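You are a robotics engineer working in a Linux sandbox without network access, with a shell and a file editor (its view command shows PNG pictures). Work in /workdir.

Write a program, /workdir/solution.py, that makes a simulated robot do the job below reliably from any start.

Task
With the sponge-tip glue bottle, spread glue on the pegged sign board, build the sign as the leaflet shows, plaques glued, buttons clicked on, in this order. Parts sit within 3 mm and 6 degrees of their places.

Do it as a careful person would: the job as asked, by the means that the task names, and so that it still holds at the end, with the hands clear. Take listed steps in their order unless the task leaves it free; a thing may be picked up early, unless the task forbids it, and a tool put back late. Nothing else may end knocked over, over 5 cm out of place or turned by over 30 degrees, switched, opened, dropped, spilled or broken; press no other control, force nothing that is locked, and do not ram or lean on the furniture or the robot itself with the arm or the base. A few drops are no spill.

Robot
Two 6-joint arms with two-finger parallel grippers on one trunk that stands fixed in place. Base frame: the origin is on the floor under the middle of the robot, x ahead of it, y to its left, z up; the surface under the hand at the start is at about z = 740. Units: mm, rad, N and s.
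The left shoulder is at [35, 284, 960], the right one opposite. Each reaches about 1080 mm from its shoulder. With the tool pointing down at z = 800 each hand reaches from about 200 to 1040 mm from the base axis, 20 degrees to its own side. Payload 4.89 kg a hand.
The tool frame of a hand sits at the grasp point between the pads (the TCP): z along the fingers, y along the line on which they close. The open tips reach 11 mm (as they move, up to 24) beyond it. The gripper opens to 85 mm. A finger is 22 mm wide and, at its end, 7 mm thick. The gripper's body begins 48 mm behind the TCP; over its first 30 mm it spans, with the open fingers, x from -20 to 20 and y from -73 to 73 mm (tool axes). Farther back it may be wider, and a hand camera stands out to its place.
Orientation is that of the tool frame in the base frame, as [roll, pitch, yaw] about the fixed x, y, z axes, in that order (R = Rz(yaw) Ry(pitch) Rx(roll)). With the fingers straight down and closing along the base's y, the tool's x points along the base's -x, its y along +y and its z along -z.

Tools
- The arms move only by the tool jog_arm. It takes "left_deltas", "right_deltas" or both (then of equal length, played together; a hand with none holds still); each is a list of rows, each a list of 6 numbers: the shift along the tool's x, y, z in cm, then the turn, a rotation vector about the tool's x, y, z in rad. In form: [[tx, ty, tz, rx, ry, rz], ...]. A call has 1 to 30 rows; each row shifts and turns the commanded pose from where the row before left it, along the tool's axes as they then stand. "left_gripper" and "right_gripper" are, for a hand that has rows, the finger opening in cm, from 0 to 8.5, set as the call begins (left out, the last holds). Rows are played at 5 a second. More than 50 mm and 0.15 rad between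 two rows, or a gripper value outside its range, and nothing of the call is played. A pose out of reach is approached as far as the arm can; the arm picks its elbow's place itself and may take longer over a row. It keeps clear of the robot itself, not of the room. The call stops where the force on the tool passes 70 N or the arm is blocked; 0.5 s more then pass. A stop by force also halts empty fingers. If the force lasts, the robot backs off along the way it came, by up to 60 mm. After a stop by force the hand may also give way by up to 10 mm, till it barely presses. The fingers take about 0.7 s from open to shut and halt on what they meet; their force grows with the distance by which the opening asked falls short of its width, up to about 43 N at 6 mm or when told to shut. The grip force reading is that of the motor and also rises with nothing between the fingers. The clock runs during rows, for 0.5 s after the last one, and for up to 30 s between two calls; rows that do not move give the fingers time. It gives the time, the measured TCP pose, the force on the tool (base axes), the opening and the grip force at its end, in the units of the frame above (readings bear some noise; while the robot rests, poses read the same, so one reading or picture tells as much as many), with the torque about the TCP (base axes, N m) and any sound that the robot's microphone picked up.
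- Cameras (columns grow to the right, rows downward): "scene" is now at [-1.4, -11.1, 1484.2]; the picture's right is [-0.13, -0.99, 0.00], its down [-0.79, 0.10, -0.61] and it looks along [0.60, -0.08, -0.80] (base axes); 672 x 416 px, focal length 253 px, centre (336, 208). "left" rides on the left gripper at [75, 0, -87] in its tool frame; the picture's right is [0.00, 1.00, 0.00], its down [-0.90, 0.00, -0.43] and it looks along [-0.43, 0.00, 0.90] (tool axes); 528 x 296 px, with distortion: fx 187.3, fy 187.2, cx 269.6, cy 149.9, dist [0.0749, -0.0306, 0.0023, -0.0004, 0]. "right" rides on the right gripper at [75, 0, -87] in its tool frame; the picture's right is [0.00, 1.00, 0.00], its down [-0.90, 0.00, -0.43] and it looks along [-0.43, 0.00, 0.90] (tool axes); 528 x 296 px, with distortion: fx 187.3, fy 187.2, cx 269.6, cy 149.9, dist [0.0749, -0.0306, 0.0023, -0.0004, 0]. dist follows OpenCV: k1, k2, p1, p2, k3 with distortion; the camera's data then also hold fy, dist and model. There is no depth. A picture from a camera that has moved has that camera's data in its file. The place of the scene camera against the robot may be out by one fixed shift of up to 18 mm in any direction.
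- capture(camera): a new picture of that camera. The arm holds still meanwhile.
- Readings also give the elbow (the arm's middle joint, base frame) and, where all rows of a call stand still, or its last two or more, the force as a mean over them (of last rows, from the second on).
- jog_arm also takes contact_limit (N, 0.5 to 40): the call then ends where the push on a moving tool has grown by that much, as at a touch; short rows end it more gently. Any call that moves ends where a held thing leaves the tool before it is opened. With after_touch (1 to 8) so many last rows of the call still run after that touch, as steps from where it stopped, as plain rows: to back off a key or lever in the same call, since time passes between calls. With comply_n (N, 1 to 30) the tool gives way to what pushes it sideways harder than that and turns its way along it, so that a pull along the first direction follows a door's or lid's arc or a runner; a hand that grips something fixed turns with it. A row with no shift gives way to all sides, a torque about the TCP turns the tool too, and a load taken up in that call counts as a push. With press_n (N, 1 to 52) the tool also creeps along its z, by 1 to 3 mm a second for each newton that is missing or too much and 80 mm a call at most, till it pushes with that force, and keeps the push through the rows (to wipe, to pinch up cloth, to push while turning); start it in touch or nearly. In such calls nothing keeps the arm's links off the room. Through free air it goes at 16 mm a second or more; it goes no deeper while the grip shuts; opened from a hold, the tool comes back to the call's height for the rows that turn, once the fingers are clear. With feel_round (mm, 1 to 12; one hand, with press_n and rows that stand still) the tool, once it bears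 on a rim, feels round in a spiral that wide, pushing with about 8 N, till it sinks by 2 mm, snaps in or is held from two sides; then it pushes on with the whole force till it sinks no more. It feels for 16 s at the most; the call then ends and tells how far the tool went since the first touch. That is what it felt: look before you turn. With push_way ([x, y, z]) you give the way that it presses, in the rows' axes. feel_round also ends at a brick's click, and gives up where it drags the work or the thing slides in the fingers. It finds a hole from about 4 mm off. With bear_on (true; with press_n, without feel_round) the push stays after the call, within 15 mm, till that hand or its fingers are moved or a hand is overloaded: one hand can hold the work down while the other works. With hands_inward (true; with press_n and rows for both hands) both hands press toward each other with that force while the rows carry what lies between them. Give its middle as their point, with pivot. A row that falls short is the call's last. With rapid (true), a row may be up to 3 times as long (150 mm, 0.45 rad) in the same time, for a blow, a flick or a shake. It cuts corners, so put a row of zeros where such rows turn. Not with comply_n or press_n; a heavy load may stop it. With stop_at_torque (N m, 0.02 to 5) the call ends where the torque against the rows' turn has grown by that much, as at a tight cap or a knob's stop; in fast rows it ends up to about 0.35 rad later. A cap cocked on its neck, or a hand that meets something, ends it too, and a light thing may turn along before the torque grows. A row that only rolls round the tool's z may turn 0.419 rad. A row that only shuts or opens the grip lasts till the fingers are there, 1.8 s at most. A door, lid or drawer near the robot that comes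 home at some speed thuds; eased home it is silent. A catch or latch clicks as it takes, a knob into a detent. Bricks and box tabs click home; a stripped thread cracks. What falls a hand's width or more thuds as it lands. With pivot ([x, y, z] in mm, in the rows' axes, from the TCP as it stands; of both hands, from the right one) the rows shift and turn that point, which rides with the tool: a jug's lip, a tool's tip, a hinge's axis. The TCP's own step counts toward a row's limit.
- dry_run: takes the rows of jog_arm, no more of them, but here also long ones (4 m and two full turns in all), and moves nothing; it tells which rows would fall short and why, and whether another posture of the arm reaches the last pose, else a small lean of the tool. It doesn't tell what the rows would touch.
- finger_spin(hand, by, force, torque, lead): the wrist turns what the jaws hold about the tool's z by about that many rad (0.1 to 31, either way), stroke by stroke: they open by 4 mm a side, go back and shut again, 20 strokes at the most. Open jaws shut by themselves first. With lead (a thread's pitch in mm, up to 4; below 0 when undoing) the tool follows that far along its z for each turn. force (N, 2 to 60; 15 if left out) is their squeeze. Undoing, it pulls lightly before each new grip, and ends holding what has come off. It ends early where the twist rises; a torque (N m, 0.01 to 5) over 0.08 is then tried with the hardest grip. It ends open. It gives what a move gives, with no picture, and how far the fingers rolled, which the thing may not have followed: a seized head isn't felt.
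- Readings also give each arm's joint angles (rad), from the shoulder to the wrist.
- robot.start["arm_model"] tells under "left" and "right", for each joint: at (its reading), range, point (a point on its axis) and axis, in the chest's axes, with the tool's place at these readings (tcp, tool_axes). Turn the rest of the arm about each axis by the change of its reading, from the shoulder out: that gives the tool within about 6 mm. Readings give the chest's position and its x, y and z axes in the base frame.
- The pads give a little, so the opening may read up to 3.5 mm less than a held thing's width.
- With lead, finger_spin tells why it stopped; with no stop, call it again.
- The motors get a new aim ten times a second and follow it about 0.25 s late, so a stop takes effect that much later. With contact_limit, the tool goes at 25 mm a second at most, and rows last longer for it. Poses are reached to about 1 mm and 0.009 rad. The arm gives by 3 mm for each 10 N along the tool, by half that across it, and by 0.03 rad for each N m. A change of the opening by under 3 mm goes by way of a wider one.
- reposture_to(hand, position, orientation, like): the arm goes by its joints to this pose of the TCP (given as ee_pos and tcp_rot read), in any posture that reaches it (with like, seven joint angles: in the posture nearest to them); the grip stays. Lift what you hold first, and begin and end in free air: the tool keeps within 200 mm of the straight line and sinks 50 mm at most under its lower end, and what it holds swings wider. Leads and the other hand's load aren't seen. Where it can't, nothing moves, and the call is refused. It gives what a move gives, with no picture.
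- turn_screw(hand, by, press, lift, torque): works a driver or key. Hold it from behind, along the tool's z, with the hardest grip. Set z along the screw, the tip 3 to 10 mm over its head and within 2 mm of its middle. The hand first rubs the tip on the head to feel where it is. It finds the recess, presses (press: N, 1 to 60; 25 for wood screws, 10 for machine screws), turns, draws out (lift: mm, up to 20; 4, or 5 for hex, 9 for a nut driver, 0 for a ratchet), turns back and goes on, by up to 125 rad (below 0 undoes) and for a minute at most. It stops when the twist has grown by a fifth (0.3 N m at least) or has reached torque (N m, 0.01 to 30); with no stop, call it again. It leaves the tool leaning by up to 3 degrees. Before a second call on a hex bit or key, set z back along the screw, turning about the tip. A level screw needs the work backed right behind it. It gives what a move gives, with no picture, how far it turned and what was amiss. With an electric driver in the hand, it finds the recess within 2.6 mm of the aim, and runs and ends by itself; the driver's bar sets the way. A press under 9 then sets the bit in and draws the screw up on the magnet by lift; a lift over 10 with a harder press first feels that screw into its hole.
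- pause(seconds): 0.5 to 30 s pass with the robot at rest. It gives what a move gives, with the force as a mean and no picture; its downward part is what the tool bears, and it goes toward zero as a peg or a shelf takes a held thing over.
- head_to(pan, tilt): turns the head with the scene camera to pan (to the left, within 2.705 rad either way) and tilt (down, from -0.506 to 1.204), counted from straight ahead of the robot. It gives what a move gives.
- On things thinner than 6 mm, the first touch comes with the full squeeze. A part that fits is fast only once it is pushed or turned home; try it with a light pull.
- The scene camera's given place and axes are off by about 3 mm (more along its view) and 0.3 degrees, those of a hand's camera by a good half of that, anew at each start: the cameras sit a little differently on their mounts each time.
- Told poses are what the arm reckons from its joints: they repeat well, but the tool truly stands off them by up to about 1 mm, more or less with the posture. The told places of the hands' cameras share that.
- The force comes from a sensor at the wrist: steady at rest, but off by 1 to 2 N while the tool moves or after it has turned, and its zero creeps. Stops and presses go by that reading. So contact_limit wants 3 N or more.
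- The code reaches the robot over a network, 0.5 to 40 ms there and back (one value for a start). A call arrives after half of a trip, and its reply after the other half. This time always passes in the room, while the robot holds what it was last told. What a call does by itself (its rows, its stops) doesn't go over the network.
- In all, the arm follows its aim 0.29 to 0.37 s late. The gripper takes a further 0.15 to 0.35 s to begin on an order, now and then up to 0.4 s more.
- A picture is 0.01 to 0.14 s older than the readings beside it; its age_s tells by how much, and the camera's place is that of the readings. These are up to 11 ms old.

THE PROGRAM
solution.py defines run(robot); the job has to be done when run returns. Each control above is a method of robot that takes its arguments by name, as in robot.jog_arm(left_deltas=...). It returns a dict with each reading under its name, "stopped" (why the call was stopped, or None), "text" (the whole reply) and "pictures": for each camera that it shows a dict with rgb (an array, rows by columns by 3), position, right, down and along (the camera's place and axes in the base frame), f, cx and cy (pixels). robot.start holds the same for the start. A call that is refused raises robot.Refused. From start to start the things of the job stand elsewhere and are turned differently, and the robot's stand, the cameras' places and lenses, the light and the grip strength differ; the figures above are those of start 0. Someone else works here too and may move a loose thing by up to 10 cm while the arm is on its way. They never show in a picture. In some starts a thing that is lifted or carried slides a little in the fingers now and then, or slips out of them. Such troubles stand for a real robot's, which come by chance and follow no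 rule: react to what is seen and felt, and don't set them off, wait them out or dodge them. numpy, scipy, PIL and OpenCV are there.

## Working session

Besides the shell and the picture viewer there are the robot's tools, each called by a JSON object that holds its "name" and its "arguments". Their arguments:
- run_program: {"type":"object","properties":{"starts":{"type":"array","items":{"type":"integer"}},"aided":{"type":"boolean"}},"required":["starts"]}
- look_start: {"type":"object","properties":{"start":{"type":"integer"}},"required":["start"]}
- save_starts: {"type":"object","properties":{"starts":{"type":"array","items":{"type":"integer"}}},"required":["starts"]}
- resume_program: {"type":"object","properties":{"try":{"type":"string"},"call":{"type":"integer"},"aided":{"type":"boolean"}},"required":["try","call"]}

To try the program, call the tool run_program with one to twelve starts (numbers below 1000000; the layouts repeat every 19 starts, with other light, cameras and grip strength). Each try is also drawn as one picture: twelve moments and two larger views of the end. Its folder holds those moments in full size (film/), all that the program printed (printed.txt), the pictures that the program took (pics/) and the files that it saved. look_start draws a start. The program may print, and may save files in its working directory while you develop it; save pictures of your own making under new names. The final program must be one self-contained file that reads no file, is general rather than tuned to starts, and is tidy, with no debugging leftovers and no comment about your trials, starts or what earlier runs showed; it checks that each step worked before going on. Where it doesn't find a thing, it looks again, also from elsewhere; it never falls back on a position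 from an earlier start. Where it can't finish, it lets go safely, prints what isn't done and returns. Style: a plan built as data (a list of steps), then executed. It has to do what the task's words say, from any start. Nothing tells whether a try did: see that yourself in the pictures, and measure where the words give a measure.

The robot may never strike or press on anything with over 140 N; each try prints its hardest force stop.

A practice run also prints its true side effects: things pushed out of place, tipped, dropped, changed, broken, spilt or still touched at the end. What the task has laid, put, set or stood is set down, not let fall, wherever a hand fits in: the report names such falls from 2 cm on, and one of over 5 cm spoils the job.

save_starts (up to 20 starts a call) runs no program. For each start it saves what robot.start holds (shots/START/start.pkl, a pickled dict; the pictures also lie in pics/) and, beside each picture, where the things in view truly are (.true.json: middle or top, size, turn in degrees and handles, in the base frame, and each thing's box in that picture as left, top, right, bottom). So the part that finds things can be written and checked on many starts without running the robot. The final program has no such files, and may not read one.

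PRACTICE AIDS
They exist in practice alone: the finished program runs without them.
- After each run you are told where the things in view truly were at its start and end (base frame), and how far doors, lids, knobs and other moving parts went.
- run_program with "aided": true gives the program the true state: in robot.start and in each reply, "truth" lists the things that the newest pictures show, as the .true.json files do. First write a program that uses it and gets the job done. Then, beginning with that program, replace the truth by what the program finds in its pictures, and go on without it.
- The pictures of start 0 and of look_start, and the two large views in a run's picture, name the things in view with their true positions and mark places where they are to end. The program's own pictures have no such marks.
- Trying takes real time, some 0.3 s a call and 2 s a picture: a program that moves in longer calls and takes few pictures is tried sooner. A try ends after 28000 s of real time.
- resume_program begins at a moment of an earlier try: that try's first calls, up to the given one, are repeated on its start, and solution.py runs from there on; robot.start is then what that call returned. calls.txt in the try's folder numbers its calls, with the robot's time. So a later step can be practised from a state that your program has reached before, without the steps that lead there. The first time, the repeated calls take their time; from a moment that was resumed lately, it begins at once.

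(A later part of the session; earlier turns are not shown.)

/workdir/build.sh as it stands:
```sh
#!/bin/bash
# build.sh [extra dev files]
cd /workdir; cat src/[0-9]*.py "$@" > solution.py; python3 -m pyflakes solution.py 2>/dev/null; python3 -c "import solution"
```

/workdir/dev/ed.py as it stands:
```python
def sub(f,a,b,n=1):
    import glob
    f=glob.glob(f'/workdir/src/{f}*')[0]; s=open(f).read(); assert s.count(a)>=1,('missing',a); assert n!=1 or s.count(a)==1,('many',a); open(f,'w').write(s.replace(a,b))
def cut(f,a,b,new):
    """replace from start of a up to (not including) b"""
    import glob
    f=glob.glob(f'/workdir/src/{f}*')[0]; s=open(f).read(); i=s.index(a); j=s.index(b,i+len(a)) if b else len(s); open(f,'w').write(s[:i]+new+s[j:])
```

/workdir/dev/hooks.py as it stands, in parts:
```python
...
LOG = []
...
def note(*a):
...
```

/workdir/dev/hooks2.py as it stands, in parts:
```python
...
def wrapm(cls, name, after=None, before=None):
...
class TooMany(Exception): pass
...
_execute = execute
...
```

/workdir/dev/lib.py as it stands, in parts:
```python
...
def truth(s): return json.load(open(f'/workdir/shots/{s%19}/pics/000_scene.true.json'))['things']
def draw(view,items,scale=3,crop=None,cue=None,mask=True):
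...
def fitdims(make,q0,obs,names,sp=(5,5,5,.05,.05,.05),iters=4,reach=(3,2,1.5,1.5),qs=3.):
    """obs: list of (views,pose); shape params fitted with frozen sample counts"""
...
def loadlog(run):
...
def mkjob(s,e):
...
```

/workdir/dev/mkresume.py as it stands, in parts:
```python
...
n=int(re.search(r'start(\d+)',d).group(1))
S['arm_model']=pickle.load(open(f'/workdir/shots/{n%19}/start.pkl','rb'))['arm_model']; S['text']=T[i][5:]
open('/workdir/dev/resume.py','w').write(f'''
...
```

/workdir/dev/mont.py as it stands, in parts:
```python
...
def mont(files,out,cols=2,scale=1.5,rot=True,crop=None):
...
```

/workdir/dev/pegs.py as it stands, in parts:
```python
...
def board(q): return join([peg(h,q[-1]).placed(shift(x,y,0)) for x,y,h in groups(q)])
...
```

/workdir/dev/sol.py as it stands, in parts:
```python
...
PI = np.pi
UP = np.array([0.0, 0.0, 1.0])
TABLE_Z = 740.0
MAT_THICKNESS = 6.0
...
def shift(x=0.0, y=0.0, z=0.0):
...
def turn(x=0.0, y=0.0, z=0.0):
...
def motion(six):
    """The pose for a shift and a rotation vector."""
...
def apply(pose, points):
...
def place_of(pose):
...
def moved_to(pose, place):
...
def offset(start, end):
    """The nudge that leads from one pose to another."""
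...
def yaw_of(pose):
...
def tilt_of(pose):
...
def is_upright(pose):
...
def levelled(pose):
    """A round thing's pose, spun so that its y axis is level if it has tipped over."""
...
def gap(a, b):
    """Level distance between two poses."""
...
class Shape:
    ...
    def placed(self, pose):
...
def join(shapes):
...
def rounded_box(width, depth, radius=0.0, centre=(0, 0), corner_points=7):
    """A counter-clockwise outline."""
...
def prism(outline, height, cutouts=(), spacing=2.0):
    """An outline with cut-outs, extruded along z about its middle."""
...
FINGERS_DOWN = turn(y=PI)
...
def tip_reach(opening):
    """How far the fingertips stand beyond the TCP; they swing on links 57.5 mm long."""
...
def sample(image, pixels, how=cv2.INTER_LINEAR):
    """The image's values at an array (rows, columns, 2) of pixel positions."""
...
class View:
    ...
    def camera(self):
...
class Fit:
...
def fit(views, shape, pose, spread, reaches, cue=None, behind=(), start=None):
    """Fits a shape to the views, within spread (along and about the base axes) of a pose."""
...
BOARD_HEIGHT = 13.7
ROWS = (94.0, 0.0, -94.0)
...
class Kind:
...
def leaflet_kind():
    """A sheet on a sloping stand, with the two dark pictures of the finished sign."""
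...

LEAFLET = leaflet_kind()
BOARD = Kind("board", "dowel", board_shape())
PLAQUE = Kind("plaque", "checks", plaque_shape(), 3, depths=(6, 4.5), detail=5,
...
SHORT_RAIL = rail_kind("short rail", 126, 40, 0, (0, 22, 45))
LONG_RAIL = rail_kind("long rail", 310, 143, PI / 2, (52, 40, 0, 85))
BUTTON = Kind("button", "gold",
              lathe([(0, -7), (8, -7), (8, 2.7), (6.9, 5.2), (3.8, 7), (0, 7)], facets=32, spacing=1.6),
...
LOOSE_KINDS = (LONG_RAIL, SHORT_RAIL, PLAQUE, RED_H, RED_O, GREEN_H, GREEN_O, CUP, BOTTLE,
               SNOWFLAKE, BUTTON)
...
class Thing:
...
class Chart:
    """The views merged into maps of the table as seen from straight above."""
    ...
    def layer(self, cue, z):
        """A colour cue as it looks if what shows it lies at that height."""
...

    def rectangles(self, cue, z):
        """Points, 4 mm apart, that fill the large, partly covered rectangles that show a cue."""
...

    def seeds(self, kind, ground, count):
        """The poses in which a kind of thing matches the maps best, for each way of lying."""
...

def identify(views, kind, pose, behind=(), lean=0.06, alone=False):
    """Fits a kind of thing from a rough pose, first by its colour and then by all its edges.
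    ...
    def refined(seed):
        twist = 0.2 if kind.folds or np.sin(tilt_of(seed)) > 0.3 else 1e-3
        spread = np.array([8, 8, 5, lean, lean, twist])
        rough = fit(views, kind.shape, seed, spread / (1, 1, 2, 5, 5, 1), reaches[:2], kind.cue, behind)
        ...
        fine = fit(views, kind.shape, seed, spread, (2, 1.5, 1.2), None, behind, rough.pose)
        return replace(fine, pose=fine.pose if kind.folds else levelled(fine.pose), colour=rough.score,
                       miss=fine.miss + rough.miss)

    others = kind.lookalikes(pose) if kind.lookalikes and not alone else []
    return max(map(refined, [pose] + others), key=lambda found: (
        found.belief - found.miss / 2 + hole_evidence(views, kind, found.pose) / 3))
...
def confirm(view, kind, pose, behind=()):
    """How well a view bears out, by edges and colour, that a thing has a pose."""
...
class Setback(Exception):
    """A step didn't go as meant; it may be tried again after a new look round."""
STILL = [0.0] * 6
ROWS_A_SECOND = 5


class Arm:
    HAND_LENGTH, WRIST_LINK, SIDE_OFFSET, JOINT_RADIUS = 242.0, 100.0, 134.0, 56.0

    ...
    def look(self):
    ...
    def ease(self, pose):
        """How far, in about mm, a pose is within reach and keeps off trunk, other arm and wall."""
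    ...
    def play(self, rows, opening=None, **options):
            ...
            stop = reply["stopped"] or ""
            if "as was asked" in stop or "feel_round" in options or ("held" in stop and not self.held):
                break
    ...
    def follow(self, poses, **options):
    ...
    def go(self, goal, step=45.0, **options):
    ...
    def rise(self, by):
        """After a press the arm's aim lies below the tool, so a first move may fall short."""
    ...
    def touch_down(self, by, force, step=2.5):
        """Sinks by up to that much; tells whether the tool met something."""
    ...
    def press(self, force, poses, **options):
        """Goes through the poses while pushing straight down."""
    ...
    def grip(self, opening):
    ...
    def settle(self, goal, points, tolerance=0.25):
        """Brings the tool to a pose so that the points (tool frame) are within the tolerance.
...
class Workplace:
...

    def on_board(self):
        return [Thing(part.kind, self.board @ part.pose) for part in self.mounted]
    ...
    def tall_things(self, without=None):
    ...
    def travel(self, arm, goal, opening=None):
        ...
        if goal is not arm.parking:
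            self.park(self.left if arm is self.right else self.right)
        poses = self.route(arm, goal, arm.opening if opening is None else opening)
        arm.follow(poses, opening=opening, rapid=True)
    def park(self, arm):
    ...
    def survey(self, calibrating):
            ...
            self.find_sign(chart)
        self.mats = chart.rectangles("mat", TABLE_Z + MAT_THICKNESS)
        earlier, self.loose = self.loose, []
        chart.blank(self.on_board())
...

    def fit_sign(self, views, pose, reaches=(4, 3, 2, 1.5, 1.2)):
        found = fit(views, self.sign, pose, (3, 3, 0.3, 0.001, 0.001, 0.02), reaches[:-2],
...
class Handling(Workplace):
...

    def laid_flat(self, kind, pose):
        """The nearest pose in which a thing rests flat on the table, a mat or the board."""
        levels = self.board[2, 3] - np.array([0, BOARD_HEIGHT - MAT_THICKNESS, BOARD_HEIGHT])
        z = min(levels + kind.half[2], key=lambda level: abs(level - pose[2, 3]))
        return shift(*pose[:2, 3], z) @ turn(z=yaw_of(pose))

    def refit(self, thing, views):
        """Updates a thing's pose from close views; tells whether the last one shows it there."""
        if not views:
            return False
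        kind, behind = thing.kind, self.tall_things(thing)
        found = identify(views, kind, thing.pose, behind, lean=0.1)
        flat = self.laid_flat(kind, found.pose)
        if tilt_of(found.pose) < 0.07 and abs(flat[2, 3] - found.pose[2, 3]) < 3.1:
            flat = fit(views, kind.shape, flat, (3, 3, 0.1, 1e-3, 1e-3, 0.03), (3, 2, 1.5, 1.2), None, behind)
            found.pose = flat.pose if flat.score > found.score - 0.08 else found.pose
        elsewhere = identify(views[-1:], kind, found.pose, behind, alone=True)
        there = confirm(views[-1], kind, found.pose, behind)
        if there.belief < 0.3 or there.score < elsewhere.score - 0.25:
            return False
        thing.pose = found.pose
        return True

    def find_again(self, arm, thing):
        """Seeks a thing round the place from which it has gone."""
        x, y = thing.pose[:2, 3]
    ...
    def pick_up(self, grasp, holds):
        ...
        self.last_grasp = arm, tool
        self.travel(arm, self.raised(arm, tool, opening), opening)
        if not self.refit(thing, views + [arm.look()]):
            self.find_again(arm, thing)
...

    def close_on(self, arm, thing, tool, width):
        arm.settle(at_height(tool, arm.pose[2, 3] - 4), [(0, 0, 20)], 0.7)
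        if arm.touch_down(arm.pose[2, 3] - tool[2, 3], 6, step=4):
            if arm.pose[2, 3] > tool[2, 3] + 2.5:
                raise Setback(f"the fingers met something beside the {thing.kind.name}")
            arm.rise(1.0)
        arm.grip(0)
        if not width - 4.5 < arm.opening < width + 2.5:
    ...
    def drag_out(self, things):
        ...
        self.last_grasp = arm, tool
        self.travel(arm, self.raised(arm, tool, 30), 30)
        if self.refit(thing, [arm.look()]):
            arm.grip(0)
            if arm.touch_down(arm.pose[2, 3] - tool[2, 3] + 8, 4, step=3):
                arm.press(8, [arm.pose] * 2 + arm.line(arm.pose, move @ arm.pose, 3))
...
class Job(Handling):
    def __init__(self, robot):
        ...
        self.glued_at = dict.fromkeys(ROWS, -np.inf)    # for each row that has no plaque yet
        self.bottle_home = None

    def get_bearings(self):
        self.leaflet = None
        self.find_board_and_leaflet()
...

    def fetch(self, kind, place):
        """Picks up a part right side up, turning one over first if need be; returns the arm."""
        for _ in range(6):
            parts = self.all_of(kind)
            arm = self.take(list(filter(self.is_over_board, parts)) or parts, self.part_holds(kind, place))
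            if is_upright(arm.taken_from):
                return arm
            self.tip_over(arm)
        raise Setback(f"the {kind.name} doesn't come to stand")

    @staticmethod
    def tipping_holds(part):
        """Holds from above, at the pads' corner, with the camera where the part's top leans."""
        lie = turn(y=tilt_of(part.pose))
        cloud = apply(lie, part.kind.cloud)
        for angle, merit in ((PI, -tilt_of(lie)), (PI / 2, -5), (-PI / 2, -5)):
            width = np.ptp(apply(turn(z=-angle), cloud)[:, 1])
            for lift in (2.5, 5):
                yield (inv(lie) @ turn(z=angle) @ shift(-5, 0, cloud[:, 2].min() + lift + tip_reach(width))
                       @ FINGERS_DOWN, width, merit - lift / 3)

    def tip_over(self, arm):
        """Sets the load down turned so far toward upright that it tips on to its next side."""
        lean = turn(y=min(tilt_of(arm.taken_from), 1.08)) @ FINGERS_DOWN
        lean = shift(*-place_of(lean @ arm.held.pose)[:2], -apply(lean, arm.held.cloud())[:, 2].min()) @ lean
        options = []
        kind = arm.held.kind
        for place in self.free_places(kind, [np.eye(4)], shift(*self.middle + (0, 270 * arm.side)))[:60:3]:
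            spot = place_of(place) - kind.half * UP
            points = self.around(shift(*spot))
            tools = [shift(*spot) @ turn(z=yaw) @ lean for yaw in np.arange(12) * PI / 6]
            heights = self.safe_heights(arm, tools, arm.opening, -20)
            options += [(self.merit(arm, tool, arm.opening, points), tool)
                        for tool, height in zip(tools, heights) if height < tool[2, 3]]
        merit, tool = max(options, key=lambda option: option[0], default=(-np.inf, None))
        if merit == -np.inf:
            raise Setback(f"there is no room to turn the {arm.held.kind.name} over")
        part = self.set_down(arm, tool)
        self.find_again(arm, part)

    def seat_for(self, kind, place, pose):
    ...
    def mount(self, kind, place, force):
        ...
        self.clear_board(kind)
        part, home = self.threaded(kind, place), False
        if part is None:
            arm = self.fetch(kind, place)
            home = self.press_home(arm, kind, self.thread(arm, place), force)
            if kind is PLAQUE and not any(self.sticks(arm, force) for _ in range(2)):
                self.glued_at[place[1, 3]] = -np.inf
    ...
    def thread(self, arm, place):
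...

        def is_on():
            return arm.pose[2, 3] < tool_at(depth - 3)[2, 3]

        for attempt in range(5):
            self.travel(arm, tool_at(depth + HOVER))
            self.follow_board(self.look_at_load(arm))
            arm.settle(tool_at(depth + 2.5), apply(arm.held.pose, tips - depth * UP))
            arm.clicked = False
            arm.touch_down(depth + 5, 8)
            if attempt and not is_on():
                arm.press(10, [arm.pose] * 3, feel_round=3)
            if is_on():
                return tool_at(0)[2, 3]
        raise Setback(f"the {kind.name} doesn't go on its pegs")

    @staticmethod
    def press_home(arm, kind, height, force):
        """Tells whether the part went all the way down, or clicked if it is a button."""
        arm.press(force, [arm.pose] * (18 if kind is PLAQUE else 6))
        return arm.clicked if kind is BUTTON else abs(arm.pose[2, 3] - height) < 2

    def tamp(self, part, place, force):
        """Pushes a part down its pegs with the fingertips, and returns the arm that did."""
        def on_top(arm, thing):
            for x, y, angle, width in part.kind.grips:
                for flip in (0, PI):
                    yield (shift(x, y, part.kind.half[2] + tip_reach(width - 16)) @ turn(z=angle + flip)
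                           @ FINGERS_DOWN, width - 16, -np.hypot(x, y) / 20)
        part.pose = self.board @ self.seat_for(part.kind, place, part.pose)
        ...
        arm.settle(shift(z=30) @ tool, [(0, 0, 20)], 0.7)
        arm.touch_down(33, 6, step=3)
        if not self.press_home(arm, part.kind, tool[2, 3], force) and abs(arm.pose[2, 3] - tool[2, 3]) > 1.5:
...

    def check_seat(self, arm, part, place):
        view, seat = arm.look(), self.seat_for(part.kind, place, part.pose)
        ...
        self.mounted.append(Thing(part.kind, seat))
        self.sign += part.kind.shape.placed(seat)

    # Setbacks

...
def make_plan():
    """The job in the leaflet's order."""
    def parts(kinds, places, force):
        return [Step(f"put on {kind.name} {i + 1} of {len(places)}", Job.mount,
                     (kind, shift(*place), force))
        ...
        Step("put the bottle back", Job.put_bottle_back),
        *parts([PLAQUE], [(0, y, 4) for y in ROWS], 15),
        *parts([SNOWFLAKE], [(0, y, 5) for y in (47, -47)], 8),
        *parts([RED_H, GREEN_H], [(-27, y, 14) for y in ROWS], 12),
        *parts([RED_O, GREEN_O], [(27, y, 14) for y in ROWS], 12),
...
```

View /workdir/v/a.png

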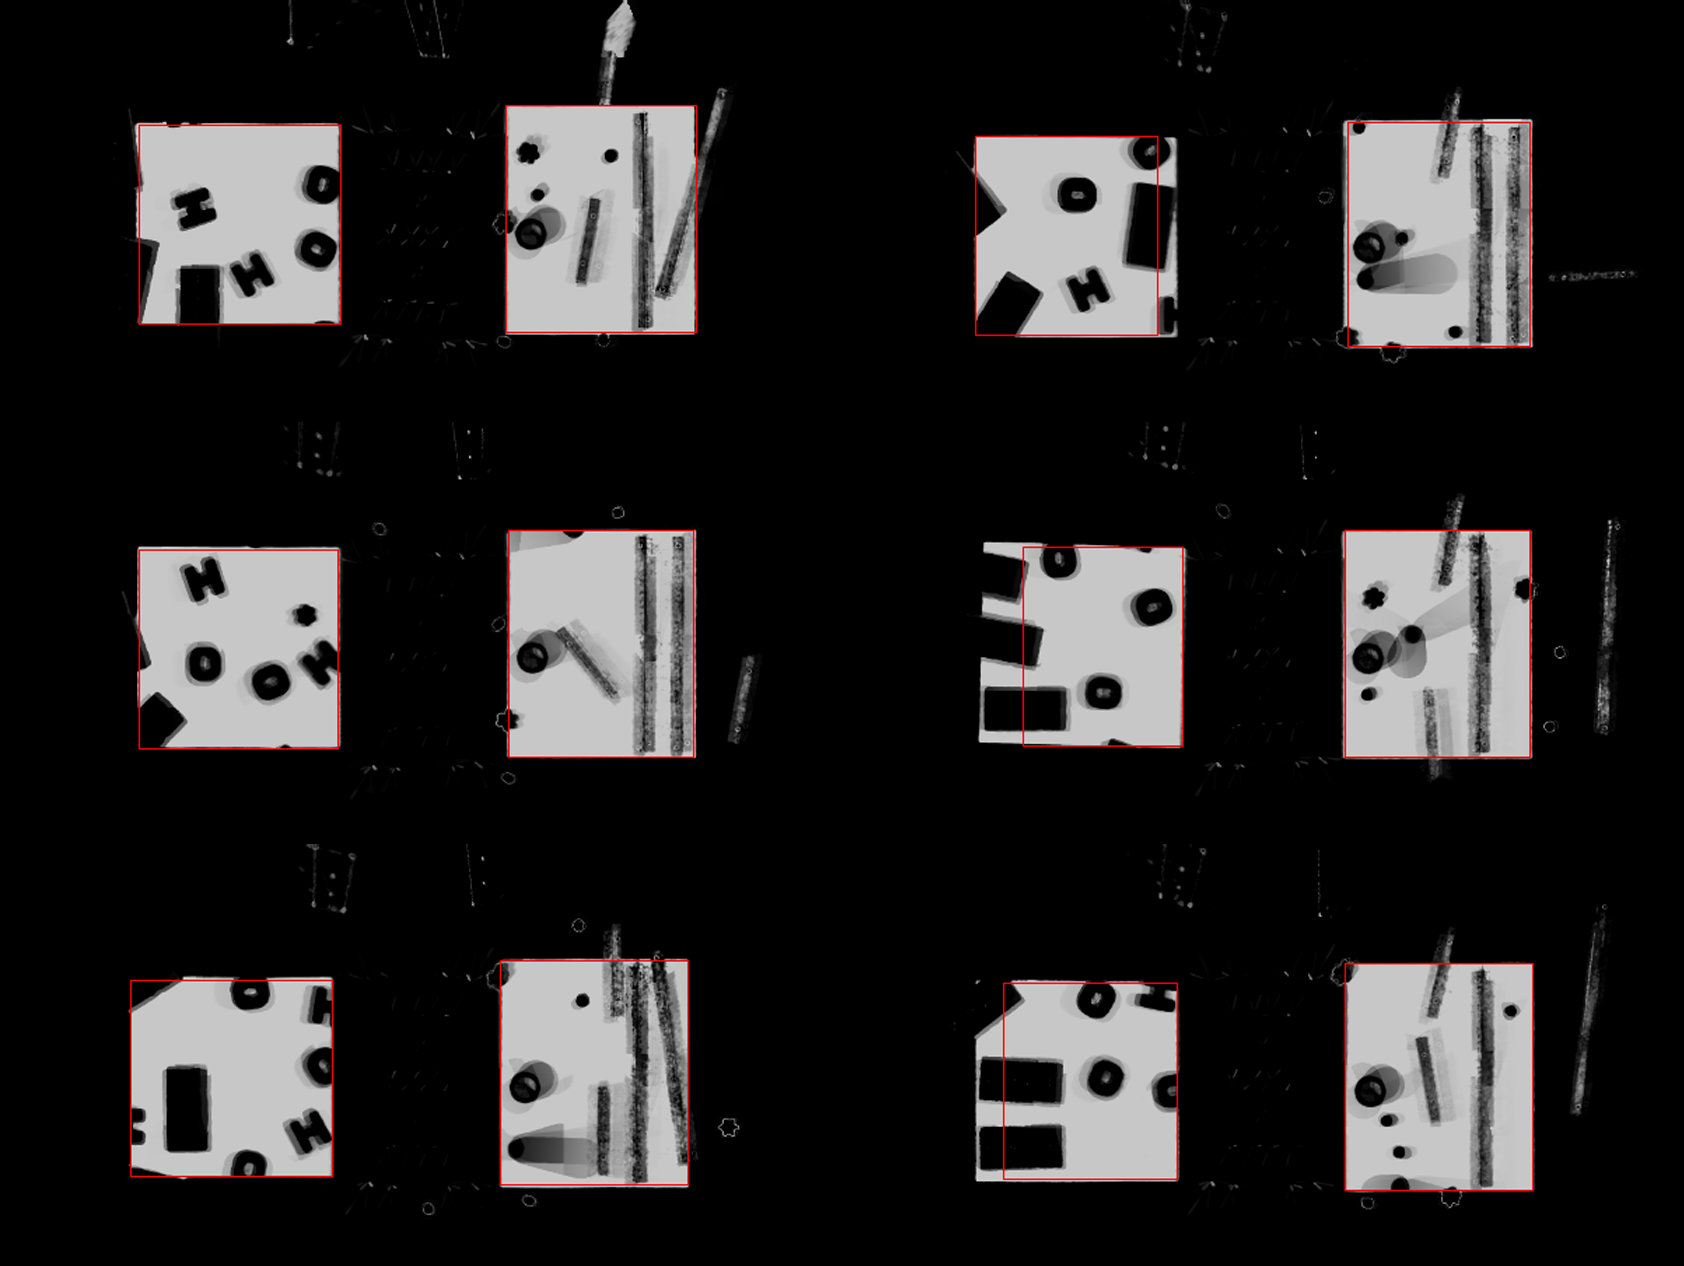

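```bash
cd /workdir; cat > /tmp/b.py <<'E'
import sys; sys.path.insert(0,'/workdir/dev')
from lib import *
print(sorted({t['name'] for s in range(19) for t in truth(s)}))
for s in (4,8,17):
    V,L=loadlog(f'019_start{s}')
    e=[e for k,e in L if k=='survey'][-1]
    views=V[e['views'][0]:e['views'][1]]
    for side,q in ((1,(287,290,6)),(-1,(326,271,6))):
        p=e['mats'][(e['mats'][:,1]-e['middle'][1])*side>0]; c=(p.min(0)+p.max(0))/2; c[2]=743
        q,sh,P=fitdims(lambda q:prism(rounded_box(q[0],q[1]),q[2],spacing=5),q,[([v for v in views if v.c['hand']==('left' if side>0 else 'right')],shift(*c))],'x y h',sp=(5,5,.05,1e-4,1e-4,.05),reach=(5,3,2,1.5))
        print(place_of(P[0])-np.r_[e['middle'],0],yaw_of(P[0]))
E
python3 /tmp/b.py
```

```text
['drilled green h letter', 'drilled green o letter', 'drilled red h letter', 'drilled red o letter', 'gingham plaque', 'gold snowflake', 'long frame rail', 'pegged sign board', 'short frame rail', 'sponge-tip glue bottle']
x=291.65 y=292.32 h=0.45 med 0.14
[ 20.06 260.47 743.31] 0.000574593218615617
x=331.84 y=272.01 h=0.50 med 0.20
[  24.69 -259.96  742.58] 0.0012904551141810273
x=291.45 y=292.96 h=1.07 med 0.14
[ 17.37 258.86 742.77] 0.00032317751991928315
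x=330.59 y=270.64 h=4.26 med 0.19
[  22.14 -261.99  742.71] -0.0016726429436213568
x=291.82 y=292.83 h=0.55 med 0.22
[  9.59 267.08 742.59] 0.0008029889129605666
x=330.67 y=271.33 h=3.74 med 0.15
[  11.48 -250.71  742.94] -0.000303417527083816
```

```bash
cd /workdir; cat > /tmp/e.py <<'E'
import sys; sys.path.insert(0,'/workdir/dev')
from ed import *
cut('50','    def rectangles','    def seeds','')
sub('40','''LEAFLET = leaflet_kind()
''','''def mat_kind(length, width):
    """The face of one of the two mats that most of the kit lies on."""
    face = itertools.product(*(np.linspace(-size / 2, size / 2, size // 3) for size in (length, width)), [0])
    return Kind("mat", "mat", prism(rounded_box(length, width), 0.2, spacing=6), detail=12,
                cloud=np.array(list(face)), attitudes=[turn(z=angle) for angle in (-0.06, 0, 0.06)])


LEAFLET = leaflet_kind()
MATS = mat_kind(290, 290), mat_kind(330, 270)     # on the left and on the right
''')
sub('70','''        self.mats = chart.rectangles("mat", TABLE_Z + MAT_THICKNESS)
''','''        self.find_mats(chart)
''')
sub('70','''    def fit_sign(''','''    def find_mats(self, chart):
        self.mats = np.zeros((0, 3))
        for kind, side in zip(MATS, (1, -1)):
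            seeds = chart.seeds(kind, TABLE_Z + MAT_THICKNESS, 12)
            for pose in [pose for pose in seeds if side * (pose[1, 3] - self.middle[1]) > 0][:1]:
                pose = fit(chart.views, kind.shape, pose, (8, 8, 0.01, 1e-4, 1e-4, 0.05), (6, 4, 2), "mat").pose
                self.mats = np.vstack([self.mats, apply(pose, kind.cloud)])

    def fit_sign(''')
# identify with flat option
sub('50','behind=(), lean=0.06, alone=False):','behind=(), lean=0.06, lift=5.0, alone=False):')
sub('50','np.array([8, 8, 5, lean','np.array([8, 8, lift, lean')
cut('50','        return replace(fine, pose=fine','\n    others = kind.look','''        best = fine.pose if fine.score > 0.55 * rough.score else rough.pose
        return Fit(best if kind.folds else levelled(best), fine.score, fine.seen,
                   fine.miss + rough.miss, rough.score)
''')
cut('80','    def laid_flat','    def find_again','''    def laid_flat(self, kind, pose):
        """The nearest pose in which a thing stands on the table, a mat or the board."""
        on_mat = (norm(self.mats[:, :2] - pose[:2, 3], axis=1) < 3).any()
        levels = self.board[2, 3] - np.array([0, BOARD_HEIGHT - on_mat * MAT_THICKNESS])
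        z = min(levels + kind.half[2], key=lambda level: abs(level - pose[2, 3]))
        return shift(*pose[:2, 3], z) @ turn(z=yaw_of(pose))

    def refit(self, thing, views):
        """Updates a thing's pose from close views; tells whether the last one shows it there."""
        if not views:
            return False
        kind, behind = thing.kind, self.tall_things(thing) + [(self.sign, self.board)]
        found = identify(views, kind, thing.pose, behind, lean=0.1)
        flat = self.laid_flat(kind, found.pose)
        if tilt_of(found.pose) < max(0.07, 1.8 / kind.half.max()) and abs(flat[2, 3] - found.pose[2, 3]) < 4:
            flat = identify(views, kind, flat, behind, lean=1e-3, lift=0.1, alone=True)
            found = flat if flat.belief > found.belief - 0.05 else found
        elsewhere = identify(views[-1:], kind, found.pose, behind, alone=True)
        there = confirm(views[-1], kind, found.pose, behind)
        if there.belief < 0.3 or there.score < elsewhere.score - 0.25:
            return False
        thing.pose = found.pose
        return True

''')
E
python3 /tmp/e.py; cat > /tmp/b.py <<'E'
import sys; sys.path.insert(0,'/workdir/dev')
from lib import *
ims=[]
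for s in (4,5,8,13,17,18):
    V,L=loadlog(f'019_start{s}')
    e=[e for k,e in L if k=='survey'][0]; j=mkjob(s,e)
    views=V[e['views'][0]:e['views'][1]]
    ch=Chart(views,e['middle']-(260,600),e['middle']+(340,600)); j.find_mats(ch)
    m=ch.layer('mat',746)[90:-90,90:-90]
    im=np.dstack([m*200]*3).astype(np.uint8)
    f=np.zeros(m.shape,np.uint8); ij=np.rint((j.mats[:,:2]-ch.grid[0,0])/2).astype(int); f[ij[:,0],ij[:,1]]=1
    f=cv2.morphologyEx(f,cv2.MORPH_CLOSE,np.ones((3,3))); im[(f-cv2.erode(f,np.ones((3,3))))>0]=(0,0,255)
    if s!=8: ims.append(im)
    if s==4: ims.append(draw(max(views,key=lambda v:v.camera[0,3]-v.camera[1,3]),[],1,mask=False))
    # replay refits
    o=[]; t=time.time()
    for k,r in L:
        if k=='step' and r['board'] is not None:
            mats=j.mats; j=mkjob(s,r); j.mats=mats
            for p in j.mounted: j.sign+=p.kind.shape.placed(p.pose)
        if k=='refit' and len(r['views'])==3:
            K={k.name:k for k in LOOSE_KINDS}[r['kind']]
            th=min([t for t in j.loose if t.kind is K],key=lambda t:gap(t.pose,r['before'])); th.pose=r['before']
            ok=j.refit(th,[V[i] for i in r['views']]); d=offset(r['after'],th.pose)
            if ok!=r['ok'] or norm(d[:3])>.8: o.append(f"{K.name}{r['views'][0]} {ok} {d[:3]} z{th.pose[2,3]:.1f} t{np.degrees(tilt_of(th.pose)):.0f}")
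    print(s,'%.0fs'%(time.time()-t),'; '.join(o))
mont(ims,'v/a.png',2,1)
E
rm -f v/a.png; python3 /tmp/b.py
```

```text
4 4s short rail115 True [ 0.52 -0.83 -3.9 ] z753.5 t91; short rail128 True [ 0.02  0.68 -4.55] z754.1 t89; short rail154 True [ 0.    0.97 -3.68] z753.2 t89
5 8s short rail100 True [ 0.14 -0.02 -0.92] z755.1 t0; button116 True [-0.82  0.16  1.86] z751.8 t1; button121 True [-1.02  0.21  1.26] z752.0 t4; button126 True [ 0.05 -0.35 -4.43] z747.3 t176; button139 True [-0.11  0.11  2.06] z753.7 t1; button172 True [ 0.04  0.14 -1.68] z747.0 t108; button177 True [-0.5  -0.42  0.54] z753.3 t88; button182 True [ 1.07 -0.07 -1.23] z751.9 t2
8 9s green H71 True [ 0.24 -0.24 -0.78] z751.5 t0; button127 True [ 0.09  0.09 -0.85] z746.6 t1; button132 True [ 1.48  0.25 -1.73] z747.6 t89
13 4s plaque50 True [-0.04  0.37 -1.01] z748.7 t0; short rail103 True [ 0.18 -0.01 -0.85] z755.6 t0; long rail152 False [-0.19 -2.12 -6.51] z761.6 t8; long rail167 True [-1.31 -0.26  0.32] z777.0 t6
17 7s button175 True [-0.18  0.06 -1.3 ] z745.9 t2
18 3s 
```

View /workdir/v/a.png

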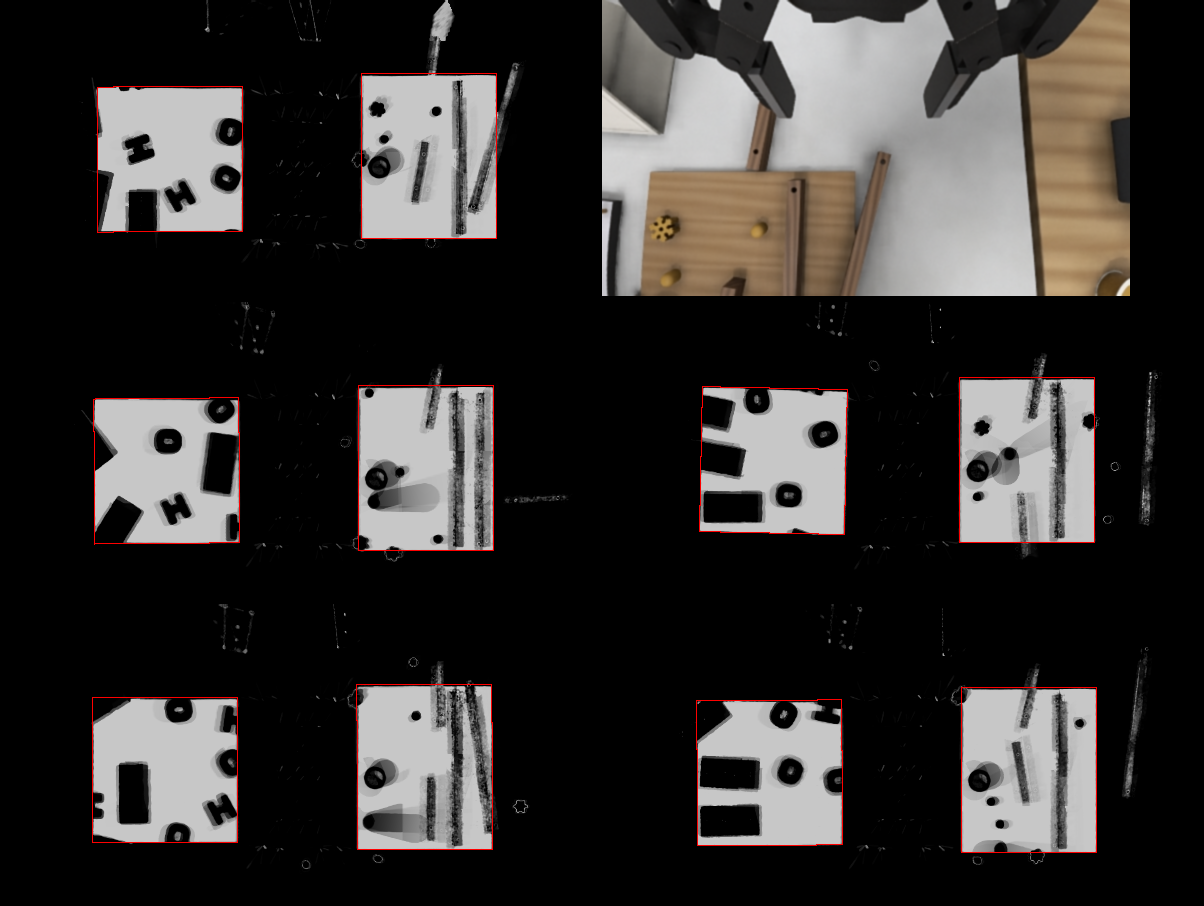

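```bash
cd /workdir; cat > /tmp/e.py <<'E'
import sys; sys.path.insert(0,'/workdir/dev')
from ed import *
sub('80','lean=1e-3, lift=0.1, alone=True)','lean=1e-4, lift=0.02, alone=True)')
sub('80','found.belief - 0.05','found.belief - 0.1')
sub('60','ROWS_A_SECOND = 5\n','')
sub('60',' or "feel_round" in options','')
sub('60','''class Arm:
''','''def wiggle(tool, pivot, radius, swing=0.0, sink=0.0):
    """Tool poses that take a point twice round a circle while swinging to and fro about it."""
    angles = np.arange(16) * PI / 8
    return [shift(radius * np.cos(2 * angle), radius * np.sin(2 * angle), -sink * angle / (2 * PI))
            @ shift(*pivot) @ turn(z=swing * np.sin(angle)) @ shift(*-pivot) @ tool
            for angle in angles] + [shift(z=-sink) @ tool]


class Arm:
''')
sub('80','''        self.travel(arm, self.raised(arm, tool, opening), opening)
        if not self.refit(thing, views + [arm.look()]):''','''        self.hover(arm, thing, tool, opening)
        if not self.refit(thing, views + [arm.look()]):''')
sub('80','''    def close_on(''','''    def hover(self, arm, thing, tool, opening):
        """Goes to just above a thing, straight over a tool pose."""
        self.travel(arm, self.raised(arm, tool, opening), opening)
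        spare = arm.pose[2, 3] - tip_reach(0) - thing.cloud()[:, 2].max() - 18
        if spare > 10 and arm.touch_down(spare, 6, step=5):
            raise Setback(f"the hand met something above the {thing.kind.name}")

    def close_on(''')
sub('80','''            if arm.pose[2, 3] > tool[2, 3] + 2.5:
                raise Setback(f"the fingers met something beside the {thing.kind.name}")
            arm.rise(1.0)
''','''            tips = apply(arm.pose, tip_reach(width) * UP)
            if arm.pose[2, 3] > tool[2, 3] + 2.5 and tips[2] > thing.pose[2, 3] - 1:
                raise Setback(f"the fingers met something beside the {thing.kind.name}")
''')
sub('80','''        self.travel(arm, self.raised(arm, tool, 30), 30)
        if self.refit(thing, [arm.look()]):
            arm.grip(0)
''','''        before, views = thing.pose, self.inspect(arm, thing, tool)
        self.hover(arm, thing, tool, 30)
        if self.refit(thing, views + [arm.look()]):
            if gap(before, thing.pose) > 3:
                return
            arm.grip(0)
''')
cut('90','    def fetch(','    def tip_over','''    def fetch(self, kind, place):
        """Picks up a part right side up, turning one over first if need be; returns the arm."""
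        for _ in range(6):
            parts = self.all_of(kind)
            arm = self.take(list(filter(self.is_over_board, parts)) or parts, self.part_holds(kind, place))
            if is_upright(arm.taken_from):
                return arm
            (self.roll_over if kind in RAILS else self.tip_over)(arm)
        raise Setback(f"the {kind.name} doesn't come to stand")

    @staticmethod
    def tipping_holds(part):
        """Holds from above, off the part's middle, best with the camera where its top leans."""
        lie = turn(z=-np.arctan2(part.pose[1, 2], part.pose[0, 2])) @ moved_to(part.pose, np.zeros(3))
        cloud, aside = apply(lie, part.kind.cloud), 26 if part.kind in RAILS else 5
        for angle, merit in ((PI, -tilt_of(lie)), (PI / 2, -5), (-PI / 2, -5)):
            width = np.ptp(apply(turn(z=-angle), cloud)[:, 1])
            for lift in (2.5, 5) if width < 70 else ():
                yield (inv(lie) @ turn(z=angle) @ shift(-aside, 0, cloud[:, 2].min() + lift + tip_reach(width))
                       @ FINGERS_DOWN, width, merit - lift / 3)

    def roll_over(self, giver):
        """Passes a rail that lay on its side to the other hand, which sets it down upright."""
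        taker, rail = self.other(giver), giver.held
        options = []
        for x, yaws in itertools.product((450, 520, 590), itertools.product((0, PI), repeat=2)):
            give, take = (shift(x) @ turn(-arm.side * PI / 4) @ turn(z=yaw) @ FINGERS_DOWN
                          for arm, yaw in zip((giver, taker), yaws))
            middle = place_of(give @ rail.pose)
            take = moved_to(take, middle + (middle[0] - x, 0, 0)) @ shift(z=2 - tip_reach(16))
            lift = shift(z=max(self.raised(arm, tool, 40)[2, 3] - tool[2, 3]
                               for arm, tool in ((giver, give), (taker, take))))
            options.append((min(giver.ease(lift @ give), taker.ease(lift @ take)), lift @ give, lift @ take))
        _, give, take = max(options, key=lambda option: option[0])
        self.travel(giver, give)
        take = giver.pose @ inv(give) @ take
        taker.follow(self.route(taker, take @ shift(z=-45), 36), opening=36, rapid=True)
        taker.go(take, 5, contact_limit=6)
        taker.grip(0)
        passed = abs(taker.opening - 16) < 2
        leaver = giver if passed else taker
        leaver.held = None
        leaver.grip(36)
        leaver.go(leaver.pose @ shift(z=-50))
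        if not passed:
            raise Setback(f"the other hand missed the {rail.kind.name}")
        pose = inv(taker.pose) @ take @ inv(options[0][2]) 
''')
cut('90','        passed = abs(','    def tip_over','''        if abs(taker.opening - 16) < 2:
            pose = inv(taker.pose) @ giver.pose @ rail.pose
            taker.held, giver.held = Thing(rail.kind, pose @ turn(PI * (pose[2, 2] > 0))), None
            taker.taken_from = shift(self.middle[0], self.middle[1] + 250 * taker.side)
        empty = giver if taker.held else taker
        empty.grip(36)
        empty.go(empty.pose @ shift(z=-50))
        if not taker.held:
            raise Setback(f"the other hand missed the {rail.kind.name}")
        self.put_aside(taker)

''')
sub('70','''            self.park(self.left if arm is self.right else self.right)
''','''            self.park(self.other(arm))
''')
sub('70','''    def on_board(self):''','''    def other(self, arm):
        return self.left if arm is self.right else self.right

    def on_board(self):''')
sub('40','''BUTTON = Kind(''','''RAILS = SHORT_RAIL, LONG_RAIL
BUTTON = Kind(''')
sub('90','''        part, home = self.threaded(kind, place), False
        if part is None:
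            arm = self.fetch(kind, place)
''','''        part, home = self.threaded(kind, place), False
        if part is None or self.tampings >= 2:
            self.tampings = 0
            arm = self.fetch(kind, place)
''')
sub('90','''        self.bottle_home = None

''','''        self.bottle_home = None
        self.tampings = 0   # how often the part in work has been pushed down its pegs

''')
cut('90','        def is_on():','    @staticmethod\n    def press_home','''        def is_on():
            return arm.pose[2, 3] < tool_at(depth - 3)[2, 3] and gap(arm.pose, tool_at(0)) < 3

        def feel(radius, sink=0.0):
            """A wiggle about the nearest hole, which sweeps the farthest one across its peg."""
            nearest = apply(arm.pose, min(mouths, key=norm))
            return wiggle(arm.pose, nearest, radius, 0.02 * (len(mouths) > 1), sink)

        for _ in range(3):
            self.travel(arm, tool_at(depth + HOVER))
            self.follow_board(self.look_at_load(arm))
            mouths = apply(arm.held.pose, tips - depth * UP)
            arm.settle(tool_at(depth + 2.5), np.clip(mouths, -80, 80))
            arm.clicked = False
            arm.touch_down(7.5, 5, step=1.3)
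            for radius in (0.9, 1.6):
                if not is_on():
                    arm.press(4, feel(radius))
            if is_on():
                if kind is LONG_RAIL:   # it gives in the fingers, so a perched end isn't felt
                    arm.follow(feel(0.5, sink=3))
                arm.touch_down(max(arm.pose[2, 3] - tool_at(-1)[2, 3], 1), 6)
                if arm.pose[2, 3] > tool_at(3.5)[2, 3]:
                    arm.press(7, feel(1.0))
                return tool_at(0)[2, 3]
        raise Setback(f"the {kind.name} doesn't go on its pegs")

''')
cut('90','        arm.touch_down(33, 6, step=3)','    def check_seat','''        self.tampings += 1
        if not arm.touch_down(34, 5, step=3):
            raise Setback(f"the {part.kind.name} isn't on its pegs")
        for radius in (0, 1.5, 2.5):
            if radius:
                arm.press(7, wiggle(arm.pose, place_of(arm.pose), radius))
            if self.press_home(arm, part.kind, tool[2, 3], force) or abs(arm.pose[2, 3] - tool[2, 3]) < 1.5:
                arm.rise(35)
                return arm
        raise Setback(f"the {part.kind.name} doesn't go home")

''')
sub('90','''        self.sign += part.kind.shape.placed(seat)
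''','''        self.sign += part.kind.shape.placed(seat)
        self.tampings = 0
''')
sub('90','def parts(kinds, places, force):','def parts(kinds, places, force, action=Job.mount):')
sub('90','''{len(places)}", Job.mount,''','''{len(places)}", action,''')
sub('90','for y in ROWS], 15),','for y in ROWS], 15, Job.glue_on),')
sub('90','14) for y in ROWS], 12),','14) for y in ROWS], 9),',2)
E
python3 /tmp/e.py
cat >> dev/hooks2.py <<'E'
wrapm(Job,'roll_over',None,lambda j,*a: note(' DO roll_over'))
wrapm(Job,'__init__',lambda j,r,b,robot: LOG.append(('model',dict(arm_model=robot.start['arm_model']))))
E
sed -i "s/^S\['arm_model'\]=pickle/S['arm_model']=dict(L).get('model',{}).get('arm_model') or pickle/" dev/mkresume.py
cat > dev/x5.py <<'E'

# drop experiment
import random
MAXSET=1000
_runx=run
def run(robot):
    global RNG, GLUE, DROPS
    RNG=random.Random(str(robot.start['left_ee_pos'])+str(np.asarray(robot.start['pictures']['scene']['rgb']).sum()))
    GLUE=RNG.random()<0.42
    texts=[s.text for s in make_plan() if s.text.startswith('put on')]
    DROPS=set(RNG.sample(texts,4 if GLUE else 6))|{'spread the glue'}
    _runx(robot)
_planx=make_plan
def make_plan():
    p=_planx()
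    if not GLUE:
        p=[s for s in p if 'glue' not in s.text and 'bottle' not in s.text]
        for s in p:
            if s.action is Job.glue_on: s.action=Job.mount
        Job.sticks=lambda *a: True
    return p
_ex=execute; CUR=[None]; FAILS=[0]
def execute(job,step,attempts=5):
    CUR[0]=step.text
    try: r=_ex(job,step,attempts)
    except Exception: note(traceback.format_exc()); r='crash'
    if r:
        note('NOW FAILED',r); FAILS[0]+=1
        if FAILS[0]>=2: raise TooMany('2 failed steps')
        for action in (Job.free_hands, Job.lower_loads): _execute(job, Step("safe", action), 1)
_trav=Workplace.travel
def _trav2(j,arm,goal,opening=None):
    if arm.held and CUR[0] in DROPS and traceback.extract_stack()[-2].name in('thread','stroke'):
        DROPS.discard(CUR[0]); poses=j.route(arm,goal,arm.opening); share=min(RNG.uniform(.2,1.15),1); n=max(1,round(share*len(poses))-2)
        arm.follow(poses[:n],rapid=True); held=arm.held; arm.held=None
        arm.follow(poses[n:n+3],rapid=True,opening=arm.opening+4); arm.grip(0); arm.held=held
        note('NOW DROP',share,place_of(inv(j.board)@arm.pose@held.pose)); raise Setback('dropped')
    return _trav(j,arm,goal,opening)
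Workplace.travel=_trav2
def _lost(j,r,b,*a):
    seen={}
    for k,e in LOG:
        if k=='view': seen[len(seen)]=e['truth']
    T={(t['name'],*t['centre']):t for i in range(len(seen)-10,len(seen)) for t in seen[i] or ()}
    for t in T.values():
        if 'pegged' in t['name']: continue
        d=min(norm(np.array(t['centre'])-place_of(x.pose)) for x in j.loose+j.on_board())
        if d>7 or t['tilt']>12: note('NOW','LOST' if d>7 else 'found',t['name'],np.rint(apply(inv(j.board),t['centre'])),'tilt',t['tilt'],'d',d,'view',len(seen))
wrapm(Workplace,'survey',_lost)
E
./build.sh dev/hooks.py dev/hooks2.py dev/x5.py; cat > /tmp/b.py <<'E'
import sys; sys.path.insert(0,'/workdir/dev')
from lib import *
V,L=loadlog('019_start4'); e=[e for k,e in L if k=='survey'][1]; j=mkjob(4,e)
th=j.all_of(SHORT_RAIL)[0]; print(j.refit(th,V[115:118]),tilt_of(th.pose))
g=j.best_grasp([th],j.arms,j.part_holds(SHORT_RAIL,shift(0,-147,10))); print(g.merit,g.arm.hand,g.width,th.pose@g.hold)
def play(self,rows,opening=None,**o):
    for r in rows: self.pose=self.pose@motion(np.array(r)*[10,10,10,1,1,1])
    if opening is not None: self.opening=max(opening,16)
    print(self.hand,len(rows),place_of(self.pose),self.pose[:3,2],opening,'%.0f'%self.ease(self.pose)); return {'stopped':None}
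Arm.play=play
a=g.arm; a.pose=shift(z=10)@th.pose@g.hold; a.opening=20; a.held=Thing(th.kind,inv(g.hold)); a.taken_from=th.pose; j.loose.remove(th)
j.roll_over(a); print(j.loose[-1].pose)
E
python3 /tmp/b.py
```

```text
True 1.557718257499656
-1.4089419930207656 right 20.216461105461402 [[  -0.95   -0.32    0.    520.3 ]
 [  -0.32    0.95    0.   -133.84]
 [  -0.     -0.     -1.    771.62]
 [   0.      0.      0.      1.  ]]
left 7 [ 480.   365.1 1290.1] [ 0.  0. -1.] None 81
right 9 [590.   -0.  830.9] [ 0.    0.71 -0.71] None 300
left 12 [642.    60.4  865.61] [ 0.   -0.71 -0.71] 36 184
left 10 [642.    28.58 833.79] [ 0.   -0.71 -0.71] None 212
left 1 [642.    28.58 833.79] [ 0.   -0.71 -0.71] 0 212
right 1 [590.   -0.  830.9] [ 0.    0.71 -0.71] 36 300
right 2 [590.   -35.36 866.25] [ 0.    0.71 -0.71] None 286
right 12 [ 480.  -364.9 1290.1] [ 0.  0. -1.] None 139
left 12 [447.16 264.   790.25] [ 0.    0.01 -1.  ] None 134
left 11 [447.16 264.   770.25] [ 0.    0.01 -1.  ] None 131
left 1 [447.16 264.   770.25] [ 0.    0.01 -1.  ] 21 131
left 3 [447.16 264.   805.25] [ 0.    0.01 -1.  ] None 134
[[  1.    -0.     0.   421.16]
 [ -0.     1.     0.   264.43]
 [  0.     0.     1.   748.  ]
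 [  0.     0.     0.     1.  ]]
```

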